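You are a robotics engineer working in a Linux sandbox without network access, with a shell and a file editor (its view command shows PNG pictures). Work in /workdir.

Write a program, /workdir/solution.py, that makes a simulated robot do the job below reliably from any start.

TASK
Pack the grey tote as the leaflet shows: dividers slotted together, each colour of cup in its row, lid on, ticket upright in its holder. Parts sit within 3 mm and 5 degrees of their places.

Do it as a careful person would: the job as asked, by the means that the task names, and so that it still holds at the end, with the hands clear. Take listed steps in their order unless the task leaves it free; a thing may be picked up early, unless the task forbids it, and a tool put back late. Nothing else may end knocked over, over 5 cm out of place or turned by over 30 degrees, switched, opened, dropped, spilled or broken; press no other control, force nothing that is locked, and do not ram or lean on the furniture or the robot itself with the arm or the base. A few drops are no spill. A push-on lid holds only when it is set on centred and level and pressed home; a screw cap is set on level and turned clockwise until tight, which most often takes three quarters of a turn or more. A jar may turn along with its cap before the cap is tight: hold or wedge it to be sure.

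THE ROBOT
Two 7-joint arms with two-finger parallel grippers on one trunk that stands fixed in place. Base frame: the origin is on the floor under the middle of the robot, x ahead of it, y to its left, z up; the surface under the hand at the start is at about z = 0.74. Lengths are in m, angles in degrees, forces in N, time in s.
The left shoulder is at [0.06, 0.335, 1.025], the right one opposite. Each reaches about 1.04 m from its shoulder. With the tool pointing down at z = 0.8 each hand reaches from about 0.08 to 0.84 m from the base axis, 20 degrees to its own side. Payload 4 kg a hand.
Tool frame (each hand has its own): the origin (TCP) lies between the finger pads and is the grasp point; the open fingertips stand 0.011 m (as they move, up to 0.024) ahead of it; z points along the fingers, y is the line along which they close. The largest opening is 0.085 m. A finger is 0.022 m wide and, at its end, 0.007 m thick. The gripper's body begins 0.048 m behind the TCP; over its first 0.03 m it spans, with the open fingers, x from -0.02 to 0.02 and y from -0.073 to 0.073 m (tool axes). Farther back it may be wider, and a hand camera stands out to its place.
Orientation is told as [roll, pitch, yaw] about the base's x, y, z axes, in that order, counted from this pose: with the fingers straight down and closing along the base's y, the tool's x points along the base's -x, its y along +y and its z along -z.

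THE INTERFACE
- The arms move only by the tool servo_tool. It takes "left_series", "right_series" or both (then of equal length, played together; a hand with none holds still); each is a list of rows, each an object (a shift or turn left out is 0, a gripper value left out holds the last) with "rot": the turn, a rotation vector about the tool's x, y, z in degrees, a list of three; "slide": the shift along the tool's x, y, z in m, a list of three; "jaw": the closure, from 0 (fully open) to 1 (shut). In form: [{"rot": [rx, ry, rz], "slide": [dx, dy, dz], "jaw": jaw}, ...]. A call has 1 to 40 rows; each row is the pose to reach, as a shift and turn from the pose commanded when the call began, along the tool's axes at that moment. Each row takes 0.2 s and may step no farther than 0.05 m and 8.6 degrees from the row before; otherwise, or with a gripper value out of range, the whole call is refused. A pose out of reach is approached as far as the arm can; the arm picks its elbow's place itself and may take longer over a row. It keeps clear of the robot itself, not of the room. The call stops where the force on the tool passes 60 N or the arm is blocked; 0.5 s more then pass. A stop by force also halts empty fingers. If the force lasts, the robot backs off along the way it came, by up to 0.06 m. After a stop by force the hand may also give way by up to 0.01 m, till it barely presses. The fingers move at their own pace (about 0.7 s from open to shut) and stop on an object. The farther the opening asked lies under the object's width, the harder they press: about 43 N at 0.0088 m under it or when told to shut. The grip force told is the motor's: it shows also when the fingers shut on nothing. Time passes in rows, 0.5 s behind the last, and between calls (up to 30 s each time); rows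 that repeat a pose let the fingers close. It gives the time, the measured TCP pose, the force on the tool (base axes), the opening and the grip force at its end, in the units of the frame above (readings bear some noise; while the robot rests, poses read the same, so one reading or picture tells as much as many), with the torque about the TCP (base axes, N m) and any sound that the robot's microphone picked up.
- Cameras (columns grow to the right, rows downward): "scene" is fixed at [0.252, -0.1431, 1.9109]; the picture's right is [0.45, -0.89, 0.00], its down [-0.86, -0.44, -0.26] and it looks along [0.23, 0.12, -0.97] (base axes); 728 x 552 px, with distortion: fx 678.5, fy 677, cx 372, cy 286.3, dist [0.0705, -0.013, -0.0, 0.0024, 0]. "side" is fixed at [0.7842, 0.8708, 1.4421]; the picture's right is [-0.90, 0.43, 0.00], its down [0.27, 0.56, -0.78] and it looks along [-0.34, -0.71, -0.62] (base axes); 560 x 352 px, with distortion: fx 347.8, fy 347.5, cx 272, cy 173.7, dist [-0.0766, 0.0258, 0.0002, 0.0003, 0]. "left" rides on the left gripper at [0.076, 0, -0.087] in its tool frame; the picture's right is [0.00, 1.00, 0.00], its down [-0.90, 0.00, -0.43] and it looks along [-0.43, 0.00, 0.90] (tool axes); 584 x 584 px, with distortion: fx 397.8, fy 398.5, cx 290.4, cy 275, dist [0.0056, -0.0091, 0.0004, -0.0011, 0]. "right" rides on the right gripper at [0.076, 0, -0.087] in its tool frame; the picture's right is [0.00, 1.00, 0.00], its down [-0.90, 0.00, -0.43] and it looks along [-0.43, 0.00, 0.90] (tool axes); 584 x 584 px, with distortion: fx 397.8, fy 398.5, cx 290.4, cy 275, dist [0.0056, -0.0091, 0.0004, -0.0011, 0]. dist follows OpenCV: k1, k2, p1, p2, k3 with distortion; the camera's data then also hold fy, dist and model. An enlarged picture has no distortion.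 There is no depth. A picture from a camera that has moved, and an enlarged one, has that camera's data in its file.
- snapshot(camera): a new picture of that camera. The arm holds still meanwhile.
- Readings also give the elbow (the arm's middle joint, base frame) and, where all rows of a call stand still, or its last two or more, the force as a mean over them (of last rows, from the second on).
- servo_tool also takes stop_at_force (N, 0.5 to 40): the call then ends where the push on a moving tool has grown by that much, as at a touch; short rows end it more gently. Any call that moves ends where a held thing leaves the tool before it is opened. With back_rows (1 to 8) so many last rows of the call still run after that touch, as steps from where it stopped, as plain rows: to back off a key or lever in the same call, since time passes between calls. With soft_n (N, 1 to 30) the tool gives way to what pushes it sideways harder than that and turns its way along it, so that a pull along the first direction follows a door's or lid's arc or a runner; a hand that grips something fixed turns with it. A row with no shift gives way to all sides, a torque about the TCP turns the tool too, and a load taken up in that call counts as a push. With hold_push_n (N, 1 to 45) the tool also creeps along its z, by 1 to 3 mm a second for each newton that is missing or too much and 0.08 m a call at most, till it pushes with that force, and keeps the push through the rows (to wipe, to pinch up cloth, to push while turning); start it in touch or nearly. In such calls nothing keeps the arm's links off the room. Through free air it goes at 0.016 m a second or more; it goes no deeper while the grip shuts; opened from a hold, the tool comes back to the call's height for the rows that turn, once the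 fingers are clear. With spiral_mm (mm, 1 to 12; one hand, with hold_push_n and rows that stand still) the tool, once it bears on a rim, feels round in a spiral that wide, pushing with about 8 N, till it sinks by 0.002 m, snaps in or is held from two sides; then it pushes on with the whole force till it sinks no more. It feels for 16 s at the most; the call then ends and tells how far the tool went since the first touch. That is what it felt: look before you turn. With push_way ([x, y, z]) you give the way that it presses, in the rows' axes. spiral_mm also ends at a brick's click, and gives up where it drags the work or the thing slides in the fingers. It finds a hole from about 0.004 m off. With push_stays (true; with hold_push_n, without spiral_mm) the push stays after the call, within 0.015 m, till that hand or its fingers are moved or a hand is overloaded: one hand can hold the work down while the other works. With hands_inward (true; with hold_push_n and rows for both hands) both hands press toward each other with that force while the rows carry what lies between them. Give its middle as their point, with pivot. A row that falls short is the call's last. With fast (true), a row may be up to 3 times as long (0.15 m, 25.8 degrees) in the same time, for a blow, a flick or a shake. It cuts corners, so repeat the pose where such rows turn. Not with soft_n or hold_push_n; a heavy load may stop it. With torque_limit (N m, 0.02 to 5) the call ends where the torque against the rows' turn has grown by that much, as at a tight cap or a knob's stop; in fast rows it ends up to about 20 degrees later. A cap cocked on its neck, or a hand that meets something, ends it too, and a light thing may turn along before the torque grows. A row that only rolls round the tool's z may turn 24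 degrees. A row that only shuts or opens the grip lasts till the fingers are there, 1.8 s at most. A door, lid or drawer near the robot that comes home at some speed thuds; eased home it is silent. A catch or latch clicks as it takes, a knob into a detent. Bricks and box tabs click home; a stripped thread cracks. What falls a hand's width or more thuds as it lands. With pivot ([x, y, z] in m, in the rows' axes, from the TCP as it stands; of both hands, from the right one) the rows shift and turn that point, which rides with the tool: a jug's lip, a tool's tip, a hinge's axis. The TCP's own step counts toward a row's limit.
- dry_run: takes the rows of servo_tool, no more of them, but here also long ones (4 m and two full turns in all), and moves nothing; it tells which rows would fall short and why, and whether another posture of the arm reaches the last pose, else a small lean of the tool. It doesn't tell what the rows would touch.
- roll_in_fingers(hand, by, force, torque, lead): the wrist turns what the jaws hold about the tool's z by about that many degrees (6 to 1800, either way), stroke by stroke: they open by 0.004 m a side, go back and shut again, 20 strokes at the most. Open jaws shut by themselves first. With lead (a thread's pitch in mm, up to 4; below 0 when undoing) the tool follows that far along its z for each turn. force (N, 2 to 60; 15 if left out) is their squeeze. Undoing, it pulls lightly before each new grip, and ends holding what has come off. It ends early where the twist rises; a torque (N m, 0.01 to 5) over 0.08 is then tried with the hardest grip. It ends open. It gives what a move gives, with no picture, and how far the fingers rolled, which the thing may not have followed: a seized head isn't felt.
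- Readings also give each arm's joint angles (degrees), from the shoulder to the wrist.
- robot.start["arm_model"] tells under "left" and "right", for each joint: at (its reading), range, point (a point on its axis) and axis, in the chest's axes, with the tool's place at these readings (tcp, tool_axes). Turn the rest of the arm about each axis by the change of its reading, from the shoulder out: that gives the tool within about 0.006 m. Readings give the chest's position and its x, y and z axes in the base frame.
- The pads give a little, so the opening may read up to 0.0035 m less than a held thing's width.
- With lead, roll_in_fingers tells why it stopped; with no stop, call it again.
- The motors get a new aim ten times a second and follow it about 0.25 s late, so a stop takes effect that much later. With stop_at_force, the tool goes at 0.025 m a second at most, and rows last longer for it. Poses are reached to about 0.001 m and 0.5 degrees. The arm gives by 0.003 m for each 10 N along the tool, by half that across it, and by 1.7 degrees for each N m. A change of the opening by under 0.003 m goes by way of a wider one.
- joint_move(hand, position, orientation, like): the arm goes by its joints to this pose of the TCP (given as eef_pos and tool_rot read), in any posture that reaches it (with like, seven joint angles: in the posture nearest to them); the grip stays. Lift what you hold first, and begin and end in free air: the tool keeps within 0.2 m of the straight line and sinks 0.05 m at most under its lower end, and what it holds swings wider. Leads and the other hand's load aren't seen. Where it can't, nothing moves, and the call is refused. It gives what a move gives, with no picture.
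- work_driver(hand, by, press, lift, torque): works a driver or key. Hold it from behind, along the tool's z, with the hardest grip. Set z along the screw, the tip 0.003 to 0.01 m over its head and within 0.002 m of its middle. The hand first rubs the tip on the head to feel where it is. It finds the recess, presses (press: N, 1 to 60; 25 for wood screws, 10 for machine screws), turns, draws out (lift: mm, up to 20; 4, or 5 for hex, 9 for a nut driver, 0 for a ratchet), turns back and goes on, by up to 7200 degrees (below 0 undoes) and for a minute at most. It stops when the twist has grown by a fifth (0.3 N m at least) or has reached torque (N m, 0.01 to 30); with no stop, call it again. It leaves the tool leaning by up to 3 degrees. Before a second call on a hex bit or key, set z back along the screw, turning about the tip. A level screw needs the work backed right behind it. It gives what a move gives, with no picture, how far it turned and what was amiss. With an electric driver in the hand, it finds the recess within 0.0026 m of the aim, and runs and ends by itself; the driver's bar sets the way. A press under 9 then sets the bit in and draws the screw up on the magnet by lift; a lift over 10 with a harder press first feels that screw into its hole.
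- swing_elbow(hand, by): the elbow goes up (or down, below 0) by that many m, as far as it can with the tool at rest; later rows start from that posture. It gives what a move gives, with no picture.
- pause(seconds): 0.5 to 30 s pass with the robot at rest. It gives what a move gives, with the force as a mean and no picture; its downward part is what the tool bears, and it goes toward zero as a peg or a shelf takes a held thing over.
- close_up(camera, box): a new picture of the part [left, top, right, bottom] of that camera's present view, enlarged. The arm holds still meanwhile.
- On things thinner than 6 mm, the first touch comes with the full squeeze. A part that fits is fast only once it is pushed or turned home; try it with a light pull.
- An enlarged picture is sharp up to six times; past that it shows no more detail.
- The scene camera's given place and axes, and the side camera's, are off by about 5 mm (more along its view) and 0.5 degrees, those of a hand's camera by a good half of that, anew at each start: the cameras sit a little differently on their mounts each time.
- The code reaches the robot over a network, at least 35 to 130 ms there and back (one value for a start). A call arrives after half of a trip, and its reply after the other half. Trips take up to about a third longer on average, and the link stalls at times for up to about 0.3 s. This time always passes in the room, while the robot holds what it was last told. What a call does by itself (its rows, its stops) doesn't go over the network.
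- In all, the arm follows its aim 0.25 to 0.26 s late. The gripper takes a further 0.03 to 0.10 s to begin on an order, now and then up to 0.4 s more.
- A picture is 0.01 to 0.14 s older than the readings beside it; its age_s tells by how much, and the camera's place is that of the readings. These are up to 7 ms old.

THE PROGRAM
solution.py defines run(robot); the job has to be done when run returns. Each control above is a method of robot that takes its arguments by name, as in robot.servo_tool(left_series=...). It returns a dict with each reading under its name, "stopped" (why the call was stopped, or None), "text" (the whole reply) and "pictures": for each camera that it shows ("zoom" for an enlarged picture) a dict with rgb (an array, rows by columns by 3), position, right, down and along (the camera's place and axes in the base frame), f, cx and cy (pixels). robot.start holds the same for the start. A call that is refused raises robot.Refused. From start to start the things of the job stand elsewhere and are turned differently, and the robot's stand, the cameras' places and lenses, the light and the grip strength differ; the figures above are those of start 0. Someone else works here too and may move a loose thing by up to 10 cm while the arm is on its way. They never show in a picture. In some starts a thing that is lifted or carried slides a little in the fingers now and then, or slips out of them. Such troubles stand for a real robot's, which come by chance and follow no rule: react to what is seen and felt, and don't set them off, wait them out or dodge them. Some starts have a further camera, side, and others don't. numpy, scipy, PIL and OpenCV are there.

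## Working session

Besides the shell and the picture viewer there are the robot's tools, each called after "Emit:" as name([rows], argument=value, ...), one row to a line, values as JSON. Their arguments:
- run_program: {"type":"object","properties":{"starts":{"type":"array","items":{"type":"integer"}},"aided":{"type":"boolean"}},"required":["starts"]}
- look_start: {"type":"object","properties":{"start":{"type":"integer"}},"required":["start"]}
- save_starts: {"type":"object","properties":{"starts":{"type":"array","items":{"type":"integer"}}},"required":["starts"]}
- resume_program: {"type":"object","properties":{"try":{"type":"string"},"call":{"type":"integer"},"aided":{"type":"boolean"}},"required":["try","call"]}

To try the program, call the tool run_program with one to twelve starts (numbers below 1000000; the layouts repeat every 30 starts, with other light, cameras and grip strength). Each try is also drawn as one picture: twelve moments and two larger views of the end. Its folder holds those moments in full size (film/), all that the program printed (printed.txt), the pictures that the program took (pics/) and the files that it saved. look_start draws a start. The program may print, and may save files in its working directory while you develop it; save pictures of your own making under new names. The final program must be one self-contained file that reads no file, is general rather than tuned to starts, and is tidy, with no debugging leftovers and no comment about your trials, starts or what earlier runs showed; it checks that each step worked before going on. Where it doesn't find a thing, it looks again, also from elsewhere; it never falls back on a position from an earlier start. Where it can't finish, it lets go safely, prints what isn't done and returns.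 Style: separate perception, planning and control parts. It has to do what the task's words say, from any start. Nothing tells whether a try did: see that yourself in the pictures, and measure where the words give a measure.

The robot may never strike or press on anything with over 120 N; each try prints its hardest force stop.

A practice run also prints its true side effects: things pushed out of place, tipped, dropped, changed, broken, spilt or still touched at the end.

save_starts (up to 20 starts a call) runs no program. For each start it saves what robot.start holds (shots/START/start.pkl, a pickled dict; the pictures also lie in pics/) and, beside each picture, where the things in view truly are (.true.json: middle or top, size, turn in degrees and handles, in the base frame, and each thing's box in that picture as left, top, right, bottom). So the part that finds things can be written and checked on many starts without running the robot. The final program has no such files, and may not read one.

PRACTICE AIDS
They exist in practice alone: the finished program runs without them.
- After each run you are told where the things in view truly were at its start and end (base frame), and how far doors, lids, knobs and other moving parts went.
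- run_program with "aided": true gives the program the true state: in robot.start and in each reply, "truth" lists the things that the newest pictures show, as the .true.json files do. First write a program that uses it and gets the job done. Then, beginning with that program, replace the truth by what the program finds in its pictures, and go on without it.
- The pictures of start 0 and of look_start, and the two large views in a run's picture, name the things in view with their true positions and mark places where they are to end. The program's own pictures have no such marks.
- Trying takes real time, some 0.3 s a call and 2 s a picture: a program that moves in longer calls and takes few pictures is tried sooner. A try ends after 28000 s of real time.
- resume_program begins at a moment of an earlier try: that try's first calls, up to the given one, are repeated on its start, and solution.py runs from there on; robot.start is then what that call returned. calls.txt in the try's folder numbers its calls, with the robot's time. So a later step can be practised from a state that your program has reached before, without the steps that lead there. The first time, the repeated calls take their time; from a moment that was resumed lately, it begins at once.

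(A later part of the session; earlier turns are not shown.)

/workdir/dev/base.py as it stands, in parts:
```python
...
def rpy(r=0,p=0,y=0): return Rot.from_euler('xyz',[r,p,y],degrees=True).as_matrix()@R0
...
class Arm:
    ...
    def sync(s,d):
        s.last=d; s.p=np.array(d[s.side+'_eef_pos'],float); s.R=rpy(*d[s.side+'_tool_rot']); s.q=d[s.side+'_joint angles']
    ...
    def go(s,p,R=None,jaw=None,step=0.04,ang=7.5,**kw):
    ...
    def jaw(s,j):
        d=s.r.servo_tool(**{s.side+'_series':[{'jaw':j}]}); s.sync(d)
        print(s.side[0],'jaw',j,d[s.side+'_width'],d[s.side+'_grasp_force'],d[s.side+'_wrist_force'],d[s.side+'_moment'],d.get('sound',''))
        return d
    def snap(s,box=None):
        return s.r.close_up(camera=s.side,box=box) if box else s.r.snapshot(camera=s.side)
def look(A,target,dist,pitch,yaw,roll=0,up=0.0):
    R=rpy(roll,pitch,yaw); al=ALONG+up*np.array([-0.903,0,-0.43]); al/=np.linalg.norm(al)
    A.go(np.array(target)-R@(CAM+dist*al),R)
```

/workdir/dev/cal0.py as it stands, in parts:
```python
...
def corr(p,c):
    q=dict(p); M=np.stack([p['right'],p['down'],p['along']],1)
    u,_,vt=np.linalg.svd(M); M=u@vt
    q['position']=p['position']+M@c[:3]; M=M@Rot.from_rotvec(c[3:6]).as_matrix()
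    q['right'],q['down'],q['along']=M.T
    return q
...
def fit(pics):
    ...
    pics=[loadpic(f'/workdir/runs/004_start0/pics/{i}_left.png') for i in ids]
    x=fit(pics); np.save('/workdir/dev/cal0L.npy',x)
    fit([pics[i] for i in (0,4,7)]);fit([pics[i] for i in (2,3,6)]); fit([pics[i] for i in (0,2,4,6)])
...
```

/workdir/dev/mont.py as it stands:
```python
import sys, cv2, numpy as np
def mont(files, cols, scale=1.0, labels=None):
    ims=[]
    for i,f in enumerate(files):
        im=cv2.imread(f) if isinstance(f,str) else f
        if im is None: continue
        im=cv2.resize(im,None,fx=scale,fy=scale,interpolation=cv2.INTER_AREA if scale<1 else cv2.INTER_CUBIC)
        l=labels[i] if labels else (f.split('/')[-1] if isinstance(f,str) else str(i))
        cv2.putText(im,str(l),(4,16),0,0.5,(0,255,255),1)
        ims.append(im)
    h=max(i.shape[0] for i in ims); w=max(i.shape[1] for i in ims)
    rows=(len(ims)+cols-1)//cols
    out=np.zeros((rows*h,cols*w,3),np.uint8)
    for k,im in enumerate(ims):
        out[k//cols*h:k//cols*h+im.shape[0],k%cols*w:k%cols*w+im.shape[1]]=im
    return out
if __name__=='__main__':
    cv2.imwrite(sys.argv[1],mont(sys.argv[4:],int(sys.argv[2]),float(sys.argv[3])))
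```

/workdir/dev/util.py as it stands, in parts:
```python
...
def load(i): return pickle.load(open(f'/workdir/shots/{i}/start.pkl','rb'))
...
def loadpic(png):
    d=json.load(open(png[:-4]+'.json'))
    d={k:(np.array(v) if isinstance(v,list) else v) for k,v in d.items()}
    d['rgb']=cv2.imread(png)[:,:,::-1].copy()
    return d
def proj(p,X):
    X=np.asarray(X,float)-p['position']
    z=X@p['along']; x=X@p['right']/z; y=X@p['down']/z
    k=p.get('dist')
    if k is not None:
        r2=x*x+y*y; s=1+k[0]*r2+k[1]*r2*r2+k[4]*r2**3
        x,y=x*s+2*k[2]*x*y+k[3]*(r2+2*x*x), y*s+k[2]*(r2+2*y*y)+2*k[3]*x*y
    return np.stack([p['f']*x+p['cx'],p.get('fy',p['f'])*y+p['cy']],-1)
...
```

Emit:
run_program(starts=[0,2,5], aided=true)

```text
start 0: the program ran to its end; ended at 167 s after 113 calls; force stops 0; side effects: none; picture: runs/008_start0/film.png
truly, at the start (base frame, m): grey tote middle [0.485, 0.059, 0.769], turned 96.0 degrees; long divider middle [0.467, 0.365, 0.766], turned -90.0 degrees; long divider middle [0.493, 0.365, 0.766], turned -90.0 degrees; short divider middle [0.388, 0.403, 0.766], turned -90.0 degrees; short divider middle [0.414, 0.403, 0.766], turned -90.0 degrees; short divider middle [0.44, 0.365, 0.766], turned -90.0 degrees; white tasting cup middle [0.552, -0.121, 0.763], turned -129.0 degrees; white tasting cup middle [0.507, -0.217, 0.771], turned 5.0 degrees; white tasting cup middle [0.575, -0.385, 0.771], turned 126.0 degrees; white tasting cup middle [0.856, -0.349, 0.763], turned 29.0 degrees; green tasting cup middle [0.369, -0.372, 0.763], turned -11.0 degrees; green tasting cup middle [0.404, -0.179, 0.771], turned -128.0 degrees; green tasting cup middle [0.697, -0.125, 0.763], turned -164.0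 degrees; green tasting cup middle [0.499, -0.386, 0.771], turned 173.0 degrees; blue tasting cup middle [0.577, -0.218, 0.771], turned 44.0 degrees; blue tasting cup middle [0.66, -0.495, 0.763], turned -99.0 degrees
truly, at the end (base frame, m): grey tote middle [0.485, 0.059, 0.769], turned 96.0 degrees; long divider middle [0.466, 0.365, 0.766], turned -90.0 degrees; long divider middle [0.491, 0.363, 0.775], turned -90.0 degrees; short divider middle [0.387, 0.403, 0.766], turned -90.0 degrees; short divider middle [0.413, 0.403, 0.766], turned -90.0 degrees; short divider middle [0.44, 0.367, 0.766], turned -91.0 degrees; white tasting cup middle [0.552, -0.121, 0.763], turned -129.0 degrees; white tasting cup middle [0.506, -0.216, 0.771], turned 6.0 degrees; white tasting cup middle [0.576, -0.385, 0.771], turned 126.0 degrees; white tasting cup middle [0.856, -0.349, 0.763], turned 29.0 degrees; green tasting cup middle [0.369, -0.372, 0.763], turned -11.0 degrees; green tasting cup middle [0.404, -0.179, 0.771], turned -128.0 degrees; green tasting cup middle [0.697, -0.125, 0.763], turned -164.0 degrees; green tasting cup middle [0.499, -0.386, 0.771], turned 173.0 degrees; blue tasting cup middle [0.577, -0.218, 0.771], turned 44.0 degrees; blue tasting cup middle [0.66, -0.495, 0.763], turned -99.0 degrees
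   REL long div [ -2.  -1. 103.] 0 0 0.0168 8.0 
   REL long div [ 2. -1. 26.] 0 0 0.0027 12.3 
   REL long div [ 2.  0. 26.] 0 0 0.0027 14.0 
   REL long div [ 1.  0. 27.] 0 0 0.0027 16.5 
   REL long div [ 2. -0. 26.] 0 0 0.0027 18.8 
   REL long div [ 1. -0. 26.] 0 0 0.0027 21.1 
   REL long div [ 1. -0. 27.] 0 1 0.0027 23.4 
   REL long div [ 1. -0. 27.] 0 0 0.0027 25.9 
   REL short div [  1.   0. 105.] 0 0 0.0166 35.8 
   REL short div [-1.  0. 25.] 0 0 0.0028 40.3 
   REL short div [-0. -0. 25.] 0 0 0.0028 42.0 
   REL short div [-1. -1. 27.] 0 0 0.0028 44.5 
   REL short div [-0. -1. 26.] 0 0 0.0028 47.1 
   REL short div [-1. -0. 27.] 0 0 0.0028 49.4 
   REL short div [-1.  0. 27.] 0 0 0.0028 51.7 
   REL short div [-1. -0. 27.] 0 0 0.0028 54.0 
   REL blue tasting cup [  2.   1. 114.] 0 44 0.0555 69.1 
   REL blue tasting cup [-1.  0. 36.] 1 44 0.0443 75.7 
   REL blue tasting cup [-1. -0. 36.] 1 43 0.0443 78.8 
   REL blue tasting cup [-0.  0. 35.] 0 44 0.0443 81.1 
   REL blue tasting cup [-0. -0. 35.] 0 44 0.0443 83.4 
   REL blue tasting cup [-0.  0. 36.] 0 44 0.0443 85.7 
   REL blue tasting cup [-1.  0. 36.] 0 44 0.0443 88.3 
   REL blue tasting cup [-1. -0. 36.] 0 44 0.0443 90.8 
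   REL white tasting cup [ -0.   0. 115.] 0 -54 0.0554 101.3 
   REL white tasting cup [ 1.  1. 34.] 0 -54 0.0456 108.0 
   REL white tasting cup [ 1. -0. 35.] 1 -54 0.0456 111.3 
   REL white tasting cup [ 1. -0. 34.] 0 -54 0.0456 114.0 
   REL white tasting cup [ 1.  0. 35.] 0 -55 0.0456 116.3 
   REL white tasting cup [ 1.  0. 35.] 0 -54 0.0456 118.8 
   REL white tasting cup [ 1.  0. 34.] 0 -55 0.0456 121.0 
   REL white tasting cup [ 0.  0. 34.] 0 -54 0.0456 123.5 
   REL white tasting cup [ -1.  -1. 116.] 0 5 0.0554 135.3 
   REL white tasting cup [ 1.  0. 35.] 0 6 0.0457 142.8 
   REL white tasting cup [ 1. -1. 35.] 0 6 0.0457 146.1 
   REL white tasting cup [ 1. -0. 34.] 0 6 0.0457 148.8 
   REL white tasting cup [ 1. -0. 34.] 0 5 0.0457 151.1 
   REL white tasting cup [ 0.  0. 34.] 0 6 0.0457 153.4 
   REL white tasting cup [ 1. -0. 34.] 1 6 0.0457 155.9 
   REL white tasting cup [ 1.  0. 34.] 0 6 0.0457 158.2

start 2: the program ran to its end; ended at 123 s after 83 calls; force stops 0; side effects: none; picture: runs/008_start2/film.png
truly, at the start (base frame, m): grey tote middle [0.605, 0.057, 0.769], turned -102.0 degrees; long divider middle [0.52, 0.371, 0.766], turned -90.0 degrees; long divider middle [0.547, 0.371, 0.766], turned -90.0 degrees; short divider middle [0.44, 0.408, 0.766], turned -90.0 degrees; short divider middle [0.467, 0.408, 0.766], turned -90.0 degrees; short divider middle [0.494, 0.371, 0.766], turned -90.0 degrees; white tasting cup middle [0.705, -0.411, 0.771], turned -27.0 degrees; white tasting cup middle [0.534, -0.125, 0.761], turned 4.0 degrees; white tasting cup middle [0.446, 0.001, 0.763], turned -168.0 degrees; white tasting cup middle [0.541, -0.492, 0.763], turned -169.0 degrees; green tasting cup middle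 [0.636, -0.144, 0.763], turned 29.0 degrees; green tasting cup middle [0.625, -0.269, 0.771], turned 31.0 degrees; green tasting cup middle [0.559, -0.382, 0.771], turned 142.0 degrees; green tasting cup middle [0.459, -0.196, 0.771], turned -149.0 degrees; blue tasting cup middle [0.48, -0.421, 0.771], turned 2.0 degrees; blue tasting cup middle [0.707, -0.126, 0.763], turned 4.0 degrees
truly, at the end (base frame, m): grey tote middle [0.605, 0.057, 0.769], turned -102.0 degrees; long divider middle [0.521, 0.371, 0.766], turned -90.0 degrees; long divider middle [0.547, 0.373, 0.766], turned -90.0 degrees; short divider middle [0.441, 0.408, 0.766], turned -90.0 degrees; short divider middle [0.467, 0.408, 0.766], turned -90.0 degrees; short divider middle [0.506, 0.371, 0.773], turned -90.0 degrees; white tasting cup middle [0.705, -0.411, 0.771], turned -27.0 degrees; white tasting cup middle [0.534, -0.125, 0.761], turned 4.0 degrees; white tasting cup middle [0.446, 0.001, 0.763], turned -168.0 degrees; white tasting cup middle [0.541, -0.492, 0.763], turned -169.0 degrees; green tasting cup middle [0.636, -0.144, 0.763], turned 29.0 degrees; green tasting cup middle [0.627, -0.269, 0.771], turned 43.0 degrees; green tasting cup middle [0.646, -0.375, 0.771], turned 153.0 degrees; green tasting cup middle [0.46, -0.195, 0.771], turned -149.0 degrees; blue tasting cup middle [0.48, -0.421, 0.771], turned 2.0 degrees; blue tasting cup middle [0.707, -0.126, 0.763], turned 4.0 degrees
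   REL long div [  1.  -0. 103.] 0 0 0.0162 8.5 
   REL long div [-2. -0. 27.] 0 0 0.0028 13.2 
   REL long div [-2.  0. 26.] 0 0 0.0028 14.9 
   REL long div [-2. -0. 26.] 0 0 0.0028 17.3 
   REL long div [-2.  0. 29.] 0 0 0.0028 19.6 
   REL long div [-2. -0. 29.] 0 0 0.0028 21.8 
   REL long div [-2.  0. 29.] 0 0 0.0028 24.0 
   REL long div [-2.  0. 30.] 0 0 0.0028 26.3 
   REL short div [  1.  -1. 102.] 0 0 0.0168 36.1 
   REL short div [  1. -14. 118.] 51 0 0.0002 40.3 
   REL green tasting cup [  1.   2. 112.] 0 31 0.0552 46.9 
   REL green tasting cup [ 1. -0. 39.] 0 30 0.0458 53.8 
   REL green tasting cup [ 0.  1. 39.] 0 31 0.0458 57.0 
   REL green tasting cup [ 0.  0. 38.] 1 38 0.0458 59.5 
   REL green tasting cup [ 0.  0. 38.] 1 37 0.0458 61.9 
   REL green tasting cup [ 1. -0. 39.] 0 38 0.0458 64.1 
   REL green tasting cup [ 1. -0. 39.] 0 38 0.0458 66.4 
   REL green tasting cup [ 1. -0. 38.] 1 37 0.0458 68.8 
   REL green tasting cup [ -2.  -1. 113.] 0 -38 0.0557 80.4 
   REL green tasting cup [  3.   1. 114.] 0 31 0.0554 90.9 
   REL green tasting cup [-1.  0. 37.] 1 31 0.0456 98.7 
   REL green tasting cup [-1. -0. 37.] 1 30 0.0456 101.9 
   REL green tasting cup [-1. -0. 37.] 1 31 0.0456 104.3 
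   REL green tasting cup [-1. -0. 37.] 0 31 0.0456 106.5 
   REL green tasting cup [-1. -0. 37.] 1 31 0.0456 109.2 
   REL green tasting cup [-1.  0. 37.] 0 30 0.0456 111.5 
   REL green tasting cup [-1.  0. 37.] 1 31 0.0456 113.8

start 5: the program ran to its end; ended at 172 s after 113 calls; force stops 0; side effects: none; picture: runs/008_start5/film.png
truly, at the start (base frame, m): grey tote middle [0.6, 0.063, 0.769], turned -168.0 degrees; long divider middle [0.585, 0.352, 0.766], turned -90.0 degrees; long divider middle [0.611, 0.352, 0.766], turned -90.0 degrees; short divider middle [0.505, 0.39, 0.766], turned -90.0 degrees; short divider middle [0.532, 0.39, 0.766], turned -90.0 degrees; short divider middle [0.558, 0.352, 0.766], turned -90.0 degrees; white tasting cup middle [0.52, -0.481, 0.763], turned -111.0 degrees; white tasting cup middle [0.656, -0.487, 0.763], turned 173.0 degrees; white tasting cup middle [0.509, -0.215, 0.771], turned 91.0 degrees; white tasting cup middle [0.793, -0.476, 0.763], turned -53.0 degrees; green tasting cup middle [0.455, -0.302, 0.761], turned -92.0 degrees; green tasting cup middle [0.789, -0.327, 0.771], turned -71.0 degrees; green tasting cup middle [0.563, -0.379, 0.771], turned -169.0 degrees; green tasting cup middle [0.785, -0.134, 0.763], turned -23.0 degrees; blue tasting cup middle [0.55, -0.114, 0.763], turned 145.0 degrees; blue tasting cup middle [0.788, 0.039, 0.763], turned 74.0 degrees
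truly, at the end (base frame, m): grey tote middle [0.6, 0.063, 0.769], turned -168.0 degrees; long divider middle [0.583, 0.352, 0.766], turned -90.0 degrees; long divider middle [0.608, 0.352, 0.775], turned -90.0 degrees; short divider middle [0.503, 0.389, 0.766], turned -90.0 degrees; short divider middle [0.53, 0.389, 0.766], turned -90.0 degrees; short divider middle [0.556, 0.35, 0.766], turned -90.0 degrees; white tasting cup middle [0.524, -0.481, 0.763], turned -109.0 degrees; white tasting cup middle [0.656, -0.487, 0.763], turned 173.0 degrees; white tasting cup middle [0.51, -0.216, 0.771], turned 95.0 degrees; white tasting cup middle [0.793, -0.476, 0.763], turned -53.0 degrees; green tasting cup middle [0.455, -0.302, 0.761], turned -92.0 degrees; green tasting cup middle [0.789, -0.327, 0.771], turned -71.0 degrees; green tasting cup middle [0.562, -0.378, 0.771], turned -165.0 degrees; green tasting cup middle [0.785, -0.134, 0.763], turned -23.0 degrees; blue tasting cup middle [0.55, -0.114, 0.763], turned 145.0 degrees; blue tasting cup middle [0.788, 0.039, 0.763], turned 74.0 degrees
   REL long div [ -1.   1. 106.] 0 0 0.0166 9.2 
   REL long div [ 0. -0. 24.] 0 0 0.0027 14.5 
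   REL long div [ 1.  0. 24.] 0 0 0.0027 16.2 
   REL long div [ 1.  0. 25.] 0 0 0.0027 18.8 
   REL long div [ 1.  0. 25.] 0 0 0.0027 21.3 
   REL long div [ 0.  0. 33.] 1 0 0.0027 23.6 
   REL long div [ 1.  0. 32.] 0 0 0.0027 25.9 
   REL long div [ 1.  0. 33.] 0 0 0.0027 28.5 
   REL short div [ -1.   3. 102.] 0 0 0.0168 38.8 
   REL short div [ 2. -0. 25.] 0 0 0.003 43.1 
   REL short div [ 2.  0. 25.] 1 0 0.003 44.8 
   REL short div [ 2.  0. 25.] 0 0 0.003 47.1 
   REL short div [ 2. -0. 25.] 0 0 0.003 49.6 
   REL short div [ 2.  0. 25.] 0 0 0.003 52.1 
   REL short div [ 1. -1. 24.] 1 0 0.003 54.6 
   REL short div [ 1. -0. 25.] 0 0 0.003 57.0 
   REL green tasting cup [ -1.  -2. 115.] 0 11 0.055 71.5 
   REL green tasting cup [-1. -0. 34.] 0 12 0.0448 78.2 
   REL green tasting cup [-0.  0. 32.] 0 14 0.0439 81.5 
   REL green tasting cup [-1. -0. 32.] 0 15 0.0439 84.0 
   REL green tasting cup [-2. -0. 31.] 1 14 0.0439 86.3 
   REL green tasting cup [-1. -0. 32.] 0 14 0.0439 88.9 
   REL green tasting cup [-2. -1. 32.] 1 14 0.0439 91.5 
   REL green tasting cup [-1. -0. 32.] 0 14 0.0439 93.8 
   REL white tasting cup [  0.  -3. 114.] 0 -89 0.0553 104.2 
   REL white tasting cup [ 0.  0. 37.] 0 -89 0.0458 111.2 
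   REL white tasting cup [ 0.  0. 37.] 0 -88 0.0458 114.6 
   REL white tasting cup [-0. -0. 38.] 1 -89 0.0458 117.3 
   REL white tasting cup [-0. -0. 37.] 0 -89 0.0458 119.8 
   REL white tasting cup [ 0. -0. 36.] 1 -85 0.0458 122.2 
   REL white tasting cup [-0. -0. 37.] 0 -85 0.0458 124.8 
   REL white tasting cup [ 0.  0. 36.] 0 -85 0.0458 127.4 
   REL white tasting cup [ -0.   0. 113.] 0 69 0.0556 139.0 
   REL white tasting cup [ 2. -0. 37.] 0 69 0.0454 145.9 
   REL white tasting cup [ 2. -0. 36.] 1 70 0.0454 149.2 
   REL white tasting cup [ 2. -0. 36.] 1 70 0.0454 151.7 
   REL white tasting cup [ 2. -0. 37.] 1 69 0.0454 154.0 
   REL white tasting cup [ 2. -1. 36.] 0 70 0.0454 156.6 
   REL white tasting cup [ 2. -0. 36.] 1 69 0.0454 158.9 
   REL white tasting cup [ 2. -0. 37.] 0 70 0.0454 161.2
```

```bash
cd /workdir
mkdir -p src; cat > src/a_head.py <<'E'
"""Packs the grey tote: dividers, cups by colour, lid and ticket.

The file has four parts: perception (pictures to poses), planning (reach,
clearance, grips and viewpoints), control (the arms) and the job itself.
Lengths are in metres and angles in radians unless a name says otherwise.
"""
import itertools
from dataclasses import dataclass, field

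import cv2
import numpy as np
from scipy.spatial.transform import Rotation

X, Y, Z = np.eye(3)
DEG = np.pi / 180

# ---------------------------------------------------------------- geometry


def unit(v):
    return v / np.linalg.norm(v, axis=-1, keepdims=True)


def turn(vector):
    """Rotation matrix of a rotation vector."""
    return cv2.Rodrigues(np.asarray(vector, float))[0]


def turn_vector(matrix):
    return Rotation.from_matrix(matrix).as_rotvec()


def wrap(angle, period=2 * np.pi):
    return (angle + period / 2) % period - period / 2


def heading(v):
    return np.arctan2(v[1], v[0])


def level(angle):
    """Level unit vector with this heading."""
    return np.array([np.cos(angle), np.sin(angle), 0.0])


class Pose:
    """A rigid transform: rotation R and position p."""

    def __init__(self, p=(0, 0, 0), R=None):
        self.p = np.array(p, float)
        self.R = np.eye(3) if R is None else np.array(R, float)

    @staticmethod
    def flat(x, y, z, yaw=0.0):
        return Pose((x, y, z), turn(Z * yaw))

    def __matmul__(self, other):
        return Pose(self.p + self.R @ other.p, self.R @ other.R)

    def __call__(self, points):
        return np.asarray(points) @ self.R.T + self.p

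    def local(self, points):
        return (np.asarray(points) - self.p) @ self.R

    def inverse(self):
        return Pose(-self.R.T @ self.p, self.R.T)

    def shifted(self, by):
        return Pose(self.p + by, self.R)

    def stepped(self, step):
        """This pose after a small shift and turn, both in base axes."""
        return Pose(self.p + step[:3], turn(step[3:]) @ self.R)

    @property
    def yaw(self):
        return heading(self.R[:, 0])

    @property
    def tilt(self):
        return np.arccos(np.clip(self.R[2, 2], -1, 1))


def box_corners(low, high):
    return np.array(list(itertools.product(*zip(low, high))), float)
E
cat > dev/meas.py <<'E'
from util import *
from cal0 import corr
import cal0
from scipy.spatial.transform import Rotation as Rot
def rect(p,o,ex,ey,ru,rv,res,step=0.01):
    us=np.arange(ru[0],ru[1],res); vs=np.arange(rv[1],rv[0],-res)
    U,V=np.meshgrid(us,vs); P=np.array(o)+U[...,None]*np.array(ex)+V[...,None]*np.array(ey)
    uv=proj(p,P).astype(np.float32); im=cv2.remap(p['rgb'],uv[...,0],uv[...,1],cv2.INTER_CUBIC)[:,:,::-1].copy()
    im=np.clip(255*(im/255.)**0.6,0,255).astype(np.uint8)
    for u in np.arange(np.ceil(ru[0]/step)*step,ru[1],step):
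        x=int(round((u-ru[0])/res)); im[::4,min(x,im.shape[1]-1)]=(0,0,255); cv2.putText(im,'%d'%round(u*1000),(x+1,im.shape[0]-4),0,.33,(0,255,255))
    for v in np.arange(np.ceil(rv[0]/step)*step,rv[1],step):
        y=int(round((rv[1]-v)/res)); im[min(y,im.shape[0]-1),::4]=(0,0,255); cv2.putText(im,'%d'%round(v*1000),(1,y-1),0,.33,(0,255,255))
    return im
def tri(obs):
    A=np.zeros((3,3));b=np.zeros(3);R=[]
    for p,uv in obs:
        xy=cv2.undistortPoints(np.array([[uv]],float),np.array([[p['f'],0,p['cx']],[0,p.get('fy',p['f']),p['cy']],[0,0,1]]),p.get('dist',np.zeros(5)))[0,0]
        d=p['along']+xy[0]*p['right']+xy[1]*p['down']; d/=np.linalg.norm(d); M=np.eye(3)-np.outer(d,d); A+=M;b+=M@p['position']
    X=np.linalg.solve(A,b); return X,[np.round(proj(p,X)-uv,1) for p,uv in obs]
def LP(run,n):
    return corr(loadpic(glob.glob(f'/workdir/runs/{run}_start0/pics/{n}_*.png')[0]),np.load('/workdir/dev/cal0L.npy')[6:])
E
cat > dev/cal1.py <<'E'
import cal0
from cal0 import *
old=cal0.rim
ids=['003','006','008','010','013','015','017','020','022','025','031','034']
pics=[loadpic(f'/workdir/runs/004_start0/pics/{i}_left.png') for i in ids]+[loadpic(f'/workdir/runs/003_start0/pics/{i}_left.png') for i in ('010','012','031','000')]
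x=fit(pics); np.save('cal0L.npy',x)
E
cd dev; python3 cal1.py
```

```text
tote [481.1   58.5  797.11] 96.36761749330287 [234.50934394 176.53915078] cam [ 0.94  0.64 -3.46] [ 0.349  0.39  -0.138]
[(109, 0.23), (67, 0.19), (110, 0.07), (124, 0.07), (105, 0.12), (66, 0.21), (120, 0.2), (134, 0.1), (0, nan), (27, 1.36), (23, 0.28), (62, 0.17), (105, 0.33), (16, 0.12), (0, nan), (85, 0.14)]
sd [0.01 0.02 0.05 0.27 0.03 0.02 0.11 0.05 0.09 0.13 0.32 0.25]
numpy/_core/fromnumeric.py:3860: RuntimeWarning: Mean of empty slice.
  return _methods._mean(a, axis=axis, dtype=dtype,
numpy/_core/_methods.py:144: RuntimeWarning: invalid value encountered in scalar divide
  ret = ret.dtype.type(ret / rcount)
```

```bash
cd /workdir/dev; cat > m1.py <<'E'
from meas import *
x=np.load('cal0L.npy'); c=np.array([x[0],x[1],0]); ex=np.array([np.cos(x[3]),np.sin(x[3]),0]); ey=np.array([-ex[1],ex[0],0]); ez=np.array([0,0,1.])
a=rect(LP('004','023'),c+ez*.768,ex,ey,(-.042,.042),(-.102,-.078),0.0001,0.005)
b=rect(LP('004','026'),c-ey*.0945,ex,ez,(-.042,.042),(.735,.78),0.0001,0.005)
t1=rect(LP('007','158'),[0,0,.818],[0,1,0],[1,0,0],(.21,.295),(.378,.402),0.0001,0.005)
t2=rect(LP('007','160'),[0.3895,0,0],[0,1,0],ez,(.21,.295),(.74,.83),0.00015,0.01)
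cv2.imwrite('../v/a.png',np.hstack([mont([np.vstack([a,b])],1),np.pad(mont([t2],1),((0,0),(0,0),(0,0)))[:0].reshape(0,0,3) if 0 else mont([np.vstack([a,b])],1)[:,:0]]))
H=np.zeros((960,1420,3),np.uint8); y=0
for im in (a,b,t1): H[y:y+im.shape[0],:im.shape[1]]=im; y+=im.shape[0]+5
H[:t2.shape[0],852:852+t2.shape[1]]=t2
cv2.imwrite('../v/a.png',H)
k=584/526
p1,p2,p3=LP('007','151'),LP('007','153'),LP('007','156'); p4=LP('003','025')
s=584/642.4
print('lid A',tri([(p1,np.array([346,47])*k),(p2,np.array([927-526,202])*k),(p4,np.array([119,1551-1284])*s)]))
print('lid B',tri([(p1,np.array([364,308])*k),(p2,np.array([695-526,311])*k),(p4,np.array([405,1393-1284])*s)]))
print('handle',tri([(p1,np.array([242,211])*k),(p2,np.array([741-526,160])*k),(p4,np.array([321,1604-1284])*s)]))
print('handle',tri([(p1,np.array([119,229])*k),(p2,np.array([653-526,10])*k),(p4,np.array([377,1706-1284])*s)]))
E
python3 m1.py
```

```text
lid A (array([0.60944538, 0.28943063, 0.75755861]), [array([-0.8,  1.5]), array([ 0.5, -0.1]), array([-1. , -0.2])])
lid B (array([0.52718809, 0.44279527, 0.75700765]), [array([-0.4, -0.1]), array([-1.1,  0.3]), array([-1.3, -0.4])])
handle (array([0.636324  , 0.40332801, 0.76885605]), [array([-0.8, -0.6]), array([-0.7,  0.8]), array([-0.3, -0.3])])
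handle (array([0.70604391, 0.43992362, 0.77320547]), [array([ 0.7, -1.4]), array([0.1, 0.4]), array([1.2, 0.6])])
```

View /workdir/v/a.png

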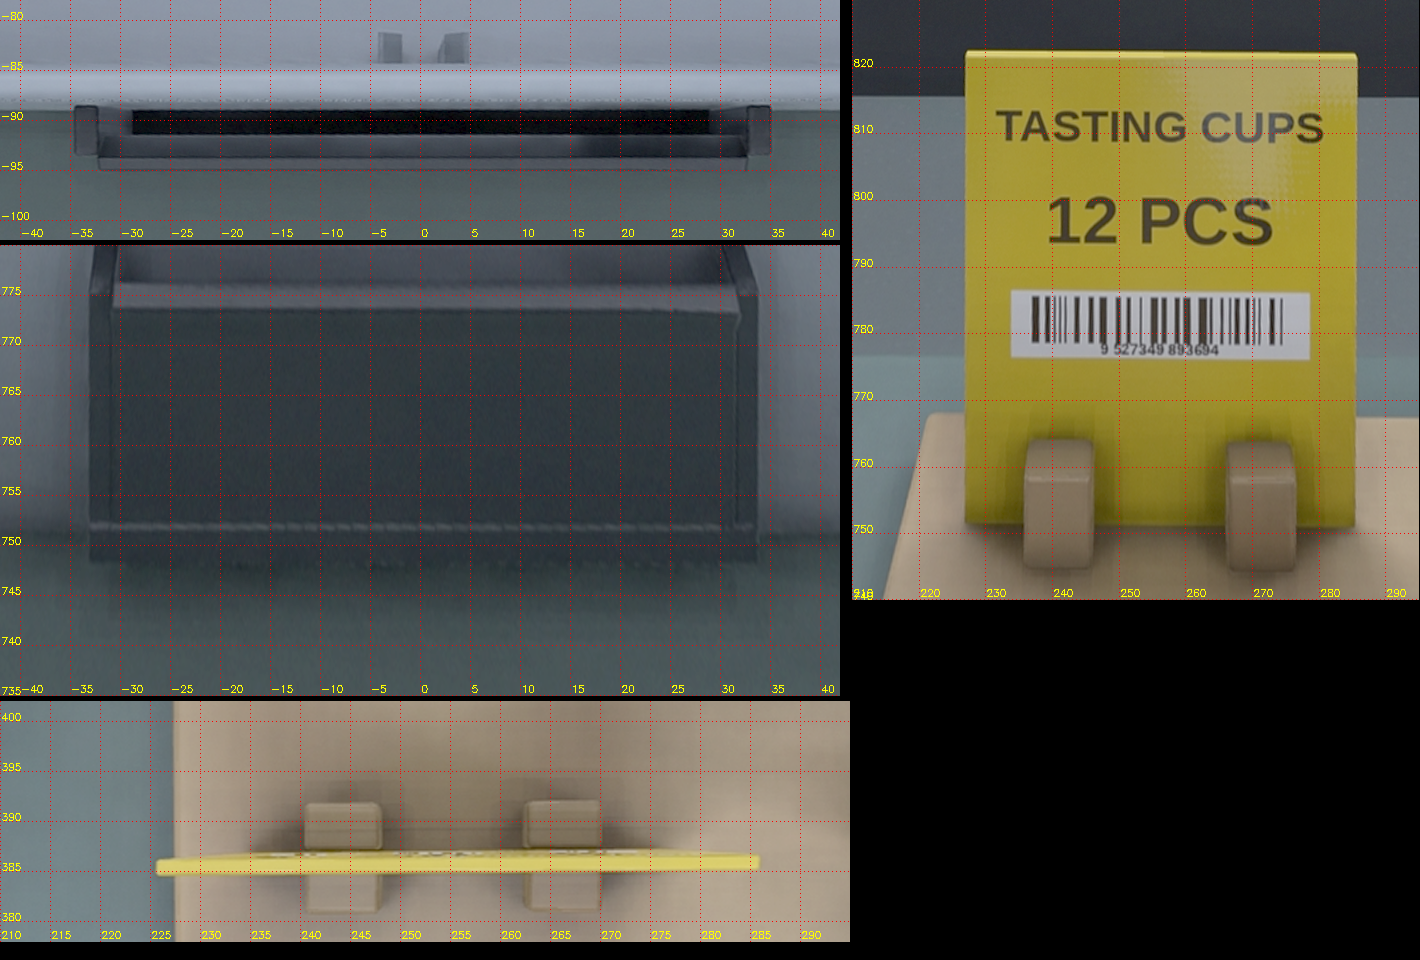

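```bash
cd /workdir
cat dev/base.py > solution.py; cat >> solution.py <<'E'
def run(robot):
    L=Arm(robot,'left'); R=Arm(robot,'right')
    R.go([0.4,-0.35,1.0],rpy(0,0,-90))
    h=np.array([0.6705,0.4212,0.785]); M=rpy(0,0,207.9)
    look(L,[0.6705,0.4212,0.757],0.3,20,207.9,up=0.1); L.snap()
    L.go(h+UP*0.06,M,jaw=0.6); L.go(h,M,step=0.02); L.snap(); L.jaw(1); L.go(h+UP*0.1,M,step=0.02); L.snap()
    L.go([0.45,0.2,0.98],rpy(0,0,180))
    look(R,[0.45,0.2,0.955],0.32,-64.5,90); R.snap([130,220,450,330]); R.snap([140,245,220,305])
    look(R,[0.45,0.2,0.955],0.32,-90,90); R.snap()
    R.go([0.4,-0.3,1.0],rpy(0,0,-90))
    T=np.array([0.4811,0.0585,0]); a=np.radians(96.2); ex=np.array([np.cos(a),np.sin(a),0]); ey=np.cross(UP,ex)
    M=rpy(0,0,96.2)
    L.go(T+UP*0.87,M); L.go(T+UP*0.85,M); L.snap(); d=L.go(T+UP*0.82,M,step=0.004,stop_at_force=15); print(d['text'][-300:])
    d=robot.servo_tool(left_series=[{}]*8,hold_push_n=25); L.sync(d); print(L.p,d['text'][-300:])
    L.jaw(0.6); L.go(T+UP*0.9,M)
    look(L,T+UP*0.8,0.3,20,96.2,up=0.1); L.snap()
    t=np.array([0.3858,0.2557,0.826]); M=rpy(0,0,90.4)
    L.go(t+UP*0.06,M,jaw=0.8); L.go(t,M,step=0.02); L.jaw(1); L.go(t+UP*0.1,M,step=0.02); L.snap()
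    M=rpy(0,0,96.2); q=T-ey*0.0915
    L.go(q+UP*0.90,M); L.go(q+UP*0.89,M); L.snap(); L.go(q+UP*0.82,M,step=0.004,stop_at_force=6); L.jaw(0.85); L.go(q+UP*0.92,M)
    look(L,q+UP*0.78,0.22,-20,186.2); L.snap()
    c=np.array([0.552,-0.121,0.798]); M=rpy(0,0,-180)
    L.go([0.4,0.25,1.0],rpy(0,0,180))
    R.go(c+UP*0.06,M,jaw=0.35); R.go(c,M,step=0.02); R.jaw(0.56); R.go(c+UP*0.1,M,step=0.02); R.snap()
    q=np.array([0.48,-0.15,0.95]); R.go(q,rpy(0,0,-90))
    look(L,q+[0,0,-0.03],0.22,-64.5,-90); L.snap([210,195,370,355])
    R.go(c+UP*0.05,M); R.go(c,M,step=0.005); R.jaw(0.35); R.go(c+UP*0.15,M)
    R.go([0.4,-0.4,1.0],rpy(0,0,-90))
    L.go([0.45,0.25,1.1],rpy(0,-10,90)); L.go([0.5,0.3,1.15],rpy(-20,-25,30)); L.snap(); L.go([0.5,0.05,1.15],rpy(0,-20,10)); L.snap()
E
```

```text
(no output)
```

Emit:
run_program(starts=[0], aided=true)

```text
start 0: the program ran to its end; ended at 105 s after 61 calls; force stops 0; side effects: none; picture: runs/009_start0/film.png
truly, at the start (base frame, m): grey tote middle [0.485, 0.059, 0.769], turned 96.0 degrees; long divider middle [0.467, 0.365, 0.766], turned -90.0 degrees; long divider middle [0.493, 0.365, 0.766], turned -90.0 degrees; short divider middle [0.388, 0.403, 0.766], turned -90.0 degrees; short divider middle [0.414, 0.403, 0.766], turned -90.0 degrees; short divider middle [0.44, 0.365, 0.766], turned -90.0 degrees; white tasting cup middle [0.552, -0.121, 0.763], turned -129.0 degrees; white tasting cup middle [0.507, -0.217, 0.771], turned 5.0 degrees; white tasting cup middle [0.575, -0.385, 0.771], turned 126.0 degrees; white tasting cup middle [0.856, -0.349, 0.763], turned 29.0 degrees; green tasting cup middle [0.369, -0.372, 0.763], turned -11.0 degrees; green tasting cup middle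 [0.404, -0.179, 0.771], turned -128.0 degrees; green tasting cup middle [0.697, -0.125, 0.763], turned -164.0 degrees; green tasting cup middle [0.499, -0.386, 0.771], turned 173.0 degrees; blue tasting cup middle [0.577, -0.218, 0.771], turned 44.0 degrees; blue tasting cup middle [0.66, -0.495, 0.763], turned -99.0 degrees
truly, at the end (base frame, m): grey tote middle [0.485, 0.057, 0.769], turned 96.0 degrees; long divider middle [0.466, 0.365, 0.766], turned -91.0 degrees; long divider middle [0.493, 0.365, 0.766], turned -91.0 degrees; short divider middle [0.387, 0.403, 0.766], turned -91.0 degrees; short divider middle [0.414, 0.403, 0.766], turned -91.0 degrees; short divider middle [0.44, 0.365, 0.766], turned -91.0 degrees; white tasting cup middle [0.551, -0.121, 0.763], turned -129.0 degrees; white tasting cup middle [0.507, -0.217, 0.771], turned 5.0 degrees; white tasting cup middle [0.575, -0.385, 0.771], turned 126.0 degrees; white tasting cup middle [0.856, -0.349, 0.763], turned 29.0 degrees; green tasting cup middle [0.369, -0.372, 0.763], turned -11.0 degrees; green tasting cup middle [0.404, -0.179, 0.771], turned -128.0 degrees; green tasting cup middle [0.697, -0.125, 0.763], turned -164.0 degrees; green tasting cup middle [0.499, -0.386, 0.771], turned 173.0 degrees; blue tasting cup middle [0.577, -0.218, 0.771], turned 44.0 degrees; blue tasting cup middle [0.66, -0.495, 0.763], turned -99.0 degrees
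w 0.0016 [  4  13 -11 116   3  51  74] 
l [0.5721 0.0684 0.9   ] err [ 0.  -0.2  0.4] [-0.1 -0.3  0.2] F [-0.6, 0.2, 0.3] w 0.0016 [22 43 -9 70  7 67 52] 
l [0.5721 0.0684 0.89  ] err [ 0.3 -0.1  0.4] [ 0.1  0.2 -0.1] F [-0.1, 0.0, 0.0] w 0.0016 [22 44 -9 70  7 66 52] 
l [0.5721 0.0684 0.82  ] err [ 0.3  0.6 30.6] [ 0.1  0.2 -0.1] F [-0.4, -0.2, 1.0] w 0.0016 [22 47 -9 73  8 61 52] stopped in row 13 (left hand): the force on the tool changed by as much as was asked; the commanded pose now lies on the row's line, as far along as the tool got
l jaw 0.85 0.013 0.2 [0.9, -0.7, -1.0] [0.02, 0.0, 0.01] 
l [0.5721 0.0684 0.92  ] err [-0.9 -1.3  0. ] [ 0.  -0.3 -0.1] F [0.7, -0.5, 0.0] w 0.013 [ 22  42 -10  69   7  69  52] 
l [0.6274 0.0744 0.8785] err [ 0.1  1.7 -0.4] [-0.2 -0.1  0.3] F [0.4, 0.6, 0.0] w 0.013 [ 20  72   5  16 -14 110 -27] 
l [0.4  0.25 1.  ] err [-0.3 -0.4  2.2] [0.  0.2 0. ] F [0.1, 0.3, -0.5] w 0.013 [ 19   9   7 106  -1  66 -12] 
r [ 0.552 -0.121  0.858] err [ 0.4 -0.7  0.3] [ 0.   0.2 -0.3] F [-0.8, 0.3, 0.5] w 0.0554 [  9  44 -24  82  19  58 -38] 
r [ 0.552 -0.121  0.798] err [ 0.7  0.4 -0.9] [ 0.2 -0.1  0.3] F [-0.4, -0.1, -0.9] w 0.0554 [ 10  48 -22  86  21  50 -39] 
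r jaw 0.56 0.0455 28.5 [0.2, -0.3, 0.4] [-0.01, 0.02, -0.02] 
r [ 0.552 -0.121  0.898] err [0.6 0.9 0.6] [-0.4 -0.1 -0.2] F [0.0, -0.7, -0.9] w 0.0455 [ 10  40 -23  80  17  64 -36] 
r [ 0.48 -0.15  0.95] err [-1.7 -1.3 -0.2] [ 0.2 -0.  -0.2] F [0.1, 0.2, -0.6] w 0.0455 [-10  34 -52  92  29  68  41] 
l [ 0.48   -0.0412  0.9513] err [ 1.7 -0.7 -1. ] [ 0.2  0.2 -0.2] F [0.3, -0.3, -0.1] w 0.013 [ 10  39  -3 109 -85  61 -36] 
r [ 0.552 -0.121  0.848] err [ 0.2  0.9 -1. ] [0.  0.  0.1] F [0.9, 0.4, 0.7] w 0.0455 [ 10  44 -22  83  18  56 -37] 
r [ 0.552 -0.121  0.798] err [-0.3  0.1  0.1] [0.  0.  0.2] F [0.0, 0.5, -0.6] w 0.0455 [ 11  48 -21  86  20  50 -38] 
r jaw 0.35 0.0559 0.0 [0.3, 0.5, -0.7] [-0.02, -0.04, 0.0] 
r [ 0.552 -0.121  0.948] err [ 1.3 -0.4  0.5] [-0.1  0.  -0.2] F [0.2, 0.2, -0.3] w 0.0559 [  9  38 -25  75  16  71 -35] 
r [ 0.4 -0.4  1. ] err [ 0.3 -0.5 -1.9] [ 0.4 -0.2  0.3] F [0.1, -0.8, -0.1] w 0.0559 [-56  15 -54 105  13  66  88] 
l [0.45 0.25 1.1 ] err [ 0.8 -0.5 -0.5] [-0.1  0.2 -0.3] F [0.4, -0.5, 0.3] w 0.013 [14 14 -6 81 11 88 70] 
l [0.5  0.3  1.15] err [-0.6 -0.2  0.9] [0.4 0.  0.3] F [-0.6, 0.0, 0.6] w 0.013 [ -1  -4  -1 100  -6  54 156] 
l [0.5  0.05 1.15] err [0.1 1.4 0.5] [-0.3 -0.  -0. ] F [-0.3, -0.2, -0.5] w 0.013 [ 29  20 -19  68  23  82 123]
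```

```bash
cd /workdir; head -32 runs/009_start0/printed.txt | cut -c1-170 | grep -v "^right_\|chest\|elbow"; P=runs/009_start0/pics; ls $P | grep png | tr '\n' ' '; python3 dev/mont.py v/a.png 5 0.62 $(ls $P/*.png | grep -v 000_)
```

```text
r [ 0.4  -0.35  1.  ] err [-0.5  0.2  0.5] [ 0.2 -0.  -0.1] F [-0.2, -0.1, 0.2] w 0.085 [-49  14 -55 106  12  66  80] 
l [0.6851 0.4289 0.9436] err [ 0.2 -0.3 -0.9] [0.1 0.2 0.3] F [-0.4, 0.1, 0.5] w 0.0852 [ 10  38  26  79 -12  48 -12] 
l [0.6705 0.4212 0.845 ] err [0.4 0.  2.1] [ 0.2 -0.6 -0.3] F [0.6, -0.3, 0.3] w 0.0345 [  0  52  20  64 -17  66  -9] 
l [0.6705 0.4212 0.785 ] err [-0.9 -0.4 -1.7] [-0.2  0.1  0.2] F [-0.2, 0.1, -0.2] w 0.0345 [  0  57  18  66 -18  60  -8] 
l jaw 1 0.0142 42.8 [0.3, -0.3, -0.1] [0.19, -0.14, -0.01] 
l [0.6705 0.4212 0.885 ] err [0.3 0.1 0.3] [ 0.2  0.3 -0.1] F [-1.0, 0.7, -1.6] w 0.0142 [  1  50  21  60 -17  73 -10] 
l [0.45 0.2  0.98] err [-0.5 -0.4 -0.2] [-0.1 -0.2  0.1] F [0.0, -0.3, -1.1] w 0.0142 [ 28  17  13  99  -4  64 -14] 
r [ 0.45   -0.0088  0.9863] err [-0.6  0.6 -0.5] [ 0.2 -0.1 -0.1] F [0.3, 0.3, 0.5] w 0.085 [-22  39 -41 115 -67  43 -44] 
r [ 0.45   -0.0019  0.8934] err [ 0.7 -0.3  0.2] [ 0.1 -0.   0.2] F [0.2, -0.6, -0.8] w 0.085 [-31  81 -48 112 -69  43 -10] 
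r [ 0.4 -0.3  1. ] err [-0.2 -0.4 -0.3] [0.2 0.1 0. ] F [-0.6, -0.4, -0.6] w 0.085 [-45  16 -61 106  15  67  68] 
l [0.4811 0.0585 0.87  ] err [ 0.3  1.1 -0.6] [0.1 0.1 0. ] F [-0.7, -0.2, -0.5] w 0.0142 [28 36 -7 90  5 54 47] 
l [0.4811 0.0585 0.85  ] err [-0.9  0.6  1. ] [0.1 0.1 0.1] F [-0.1, 0.0, -1.9] w 0.0142 [28 38 -7 91  5 51 47] 
l [0.4811 0.0585 0.82  ] err [ 0.3 -0.6  7. ] [ 0.1  0.  -0.4] F [0.4, 0.5, 0.3] w 0.0142 [28 40 -7 92  6 48 46] stopped in row 8 (left hand): the force on the tool chang
 the tool's z of: [170.0, -270.0]
stopped in row 8 (left hand): the force on the tool changed by as much as was asked; the commanded pose now lies on the row's line, as far along as the tool got
[0.4817 0.0577 0.8269] _force: 0.1
left joints allow a turn about the tool's z of: [170.0, -270.0]
l jaw 0.6 0.0344 0.0 [-0.1, -0.5, 0.3] [0.01, 0.0, 0.04] 
l [0.4811 0.0585 0.9   ] err [ -1.6   0.8 -13.3] [-0.4 -0.1  0.1] F [0.1, -0.2, 0.1] w 0.0339 [28 35 -8 90  5 56 47] 
l [0.4829 0.0421 0.9866] err [ 0.8 -0.3 -0.6] [ 0.5 -0.3  0.2] F [-0.3, -0.4, -0.9] w 0.0339 [ 12  24 -18  92 -10  54  61] 
l [0.3858 0.2557 0.886 ] err [-0.8 -0.9  1. ] [-0.4  0.3 -0.1] F [0.5, -0.7, 0.5] w 0.0173 [  3  17 -12 120   5  43  72] 
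l [0.3858 0.2557 0.826 ] err [ 0.4  0.2 -1.8] [-0.   0.2 -0.1] F [-0.2, 0.5, -0.4] w 0.0173 [  5  26 -10 125   8  30  69] 
l jaw 1 0.0016 35.8 [0.4, -0.9, 0.1] [-0.01, -0.03, 0.0] 
l [0.3858 0.2557 0.926 ] err [ 0.  -0.2  0.3] [-0.   0.1 -0.1] F [-0.8, -0.2, 0.1] w 0.0016 [  4  13 -11 116   3  51  74] 
l [0.5721 0.0684 0.9   ] err [ 0.  -0.2  0.4] [-0.1 -0.3  0.2] F [-0.6, 0.2, 0.3] w 0.0016 [22 43 -9 70  7 67 52] 
l [0.5721 0.0684 0.89  ] err [ 0.3 -0.1  0.4] [ 0.1  0.2 -0.1] F [-0.1, 0.0, 0.0] w 0.0016 [22 44 -9 70  7 66 52] 
000_left.png 000_right.png 000_scene.png 000_side.png 005_left.png 008_left.png 012_left.png 017_zoom.png 018_zoom.png 020_right.png 027_left.png 034_left.png 040_left.png 044_left.png 050_left.png 058_right.png 062_zoom.png 074_left.png 077_left.png 
```

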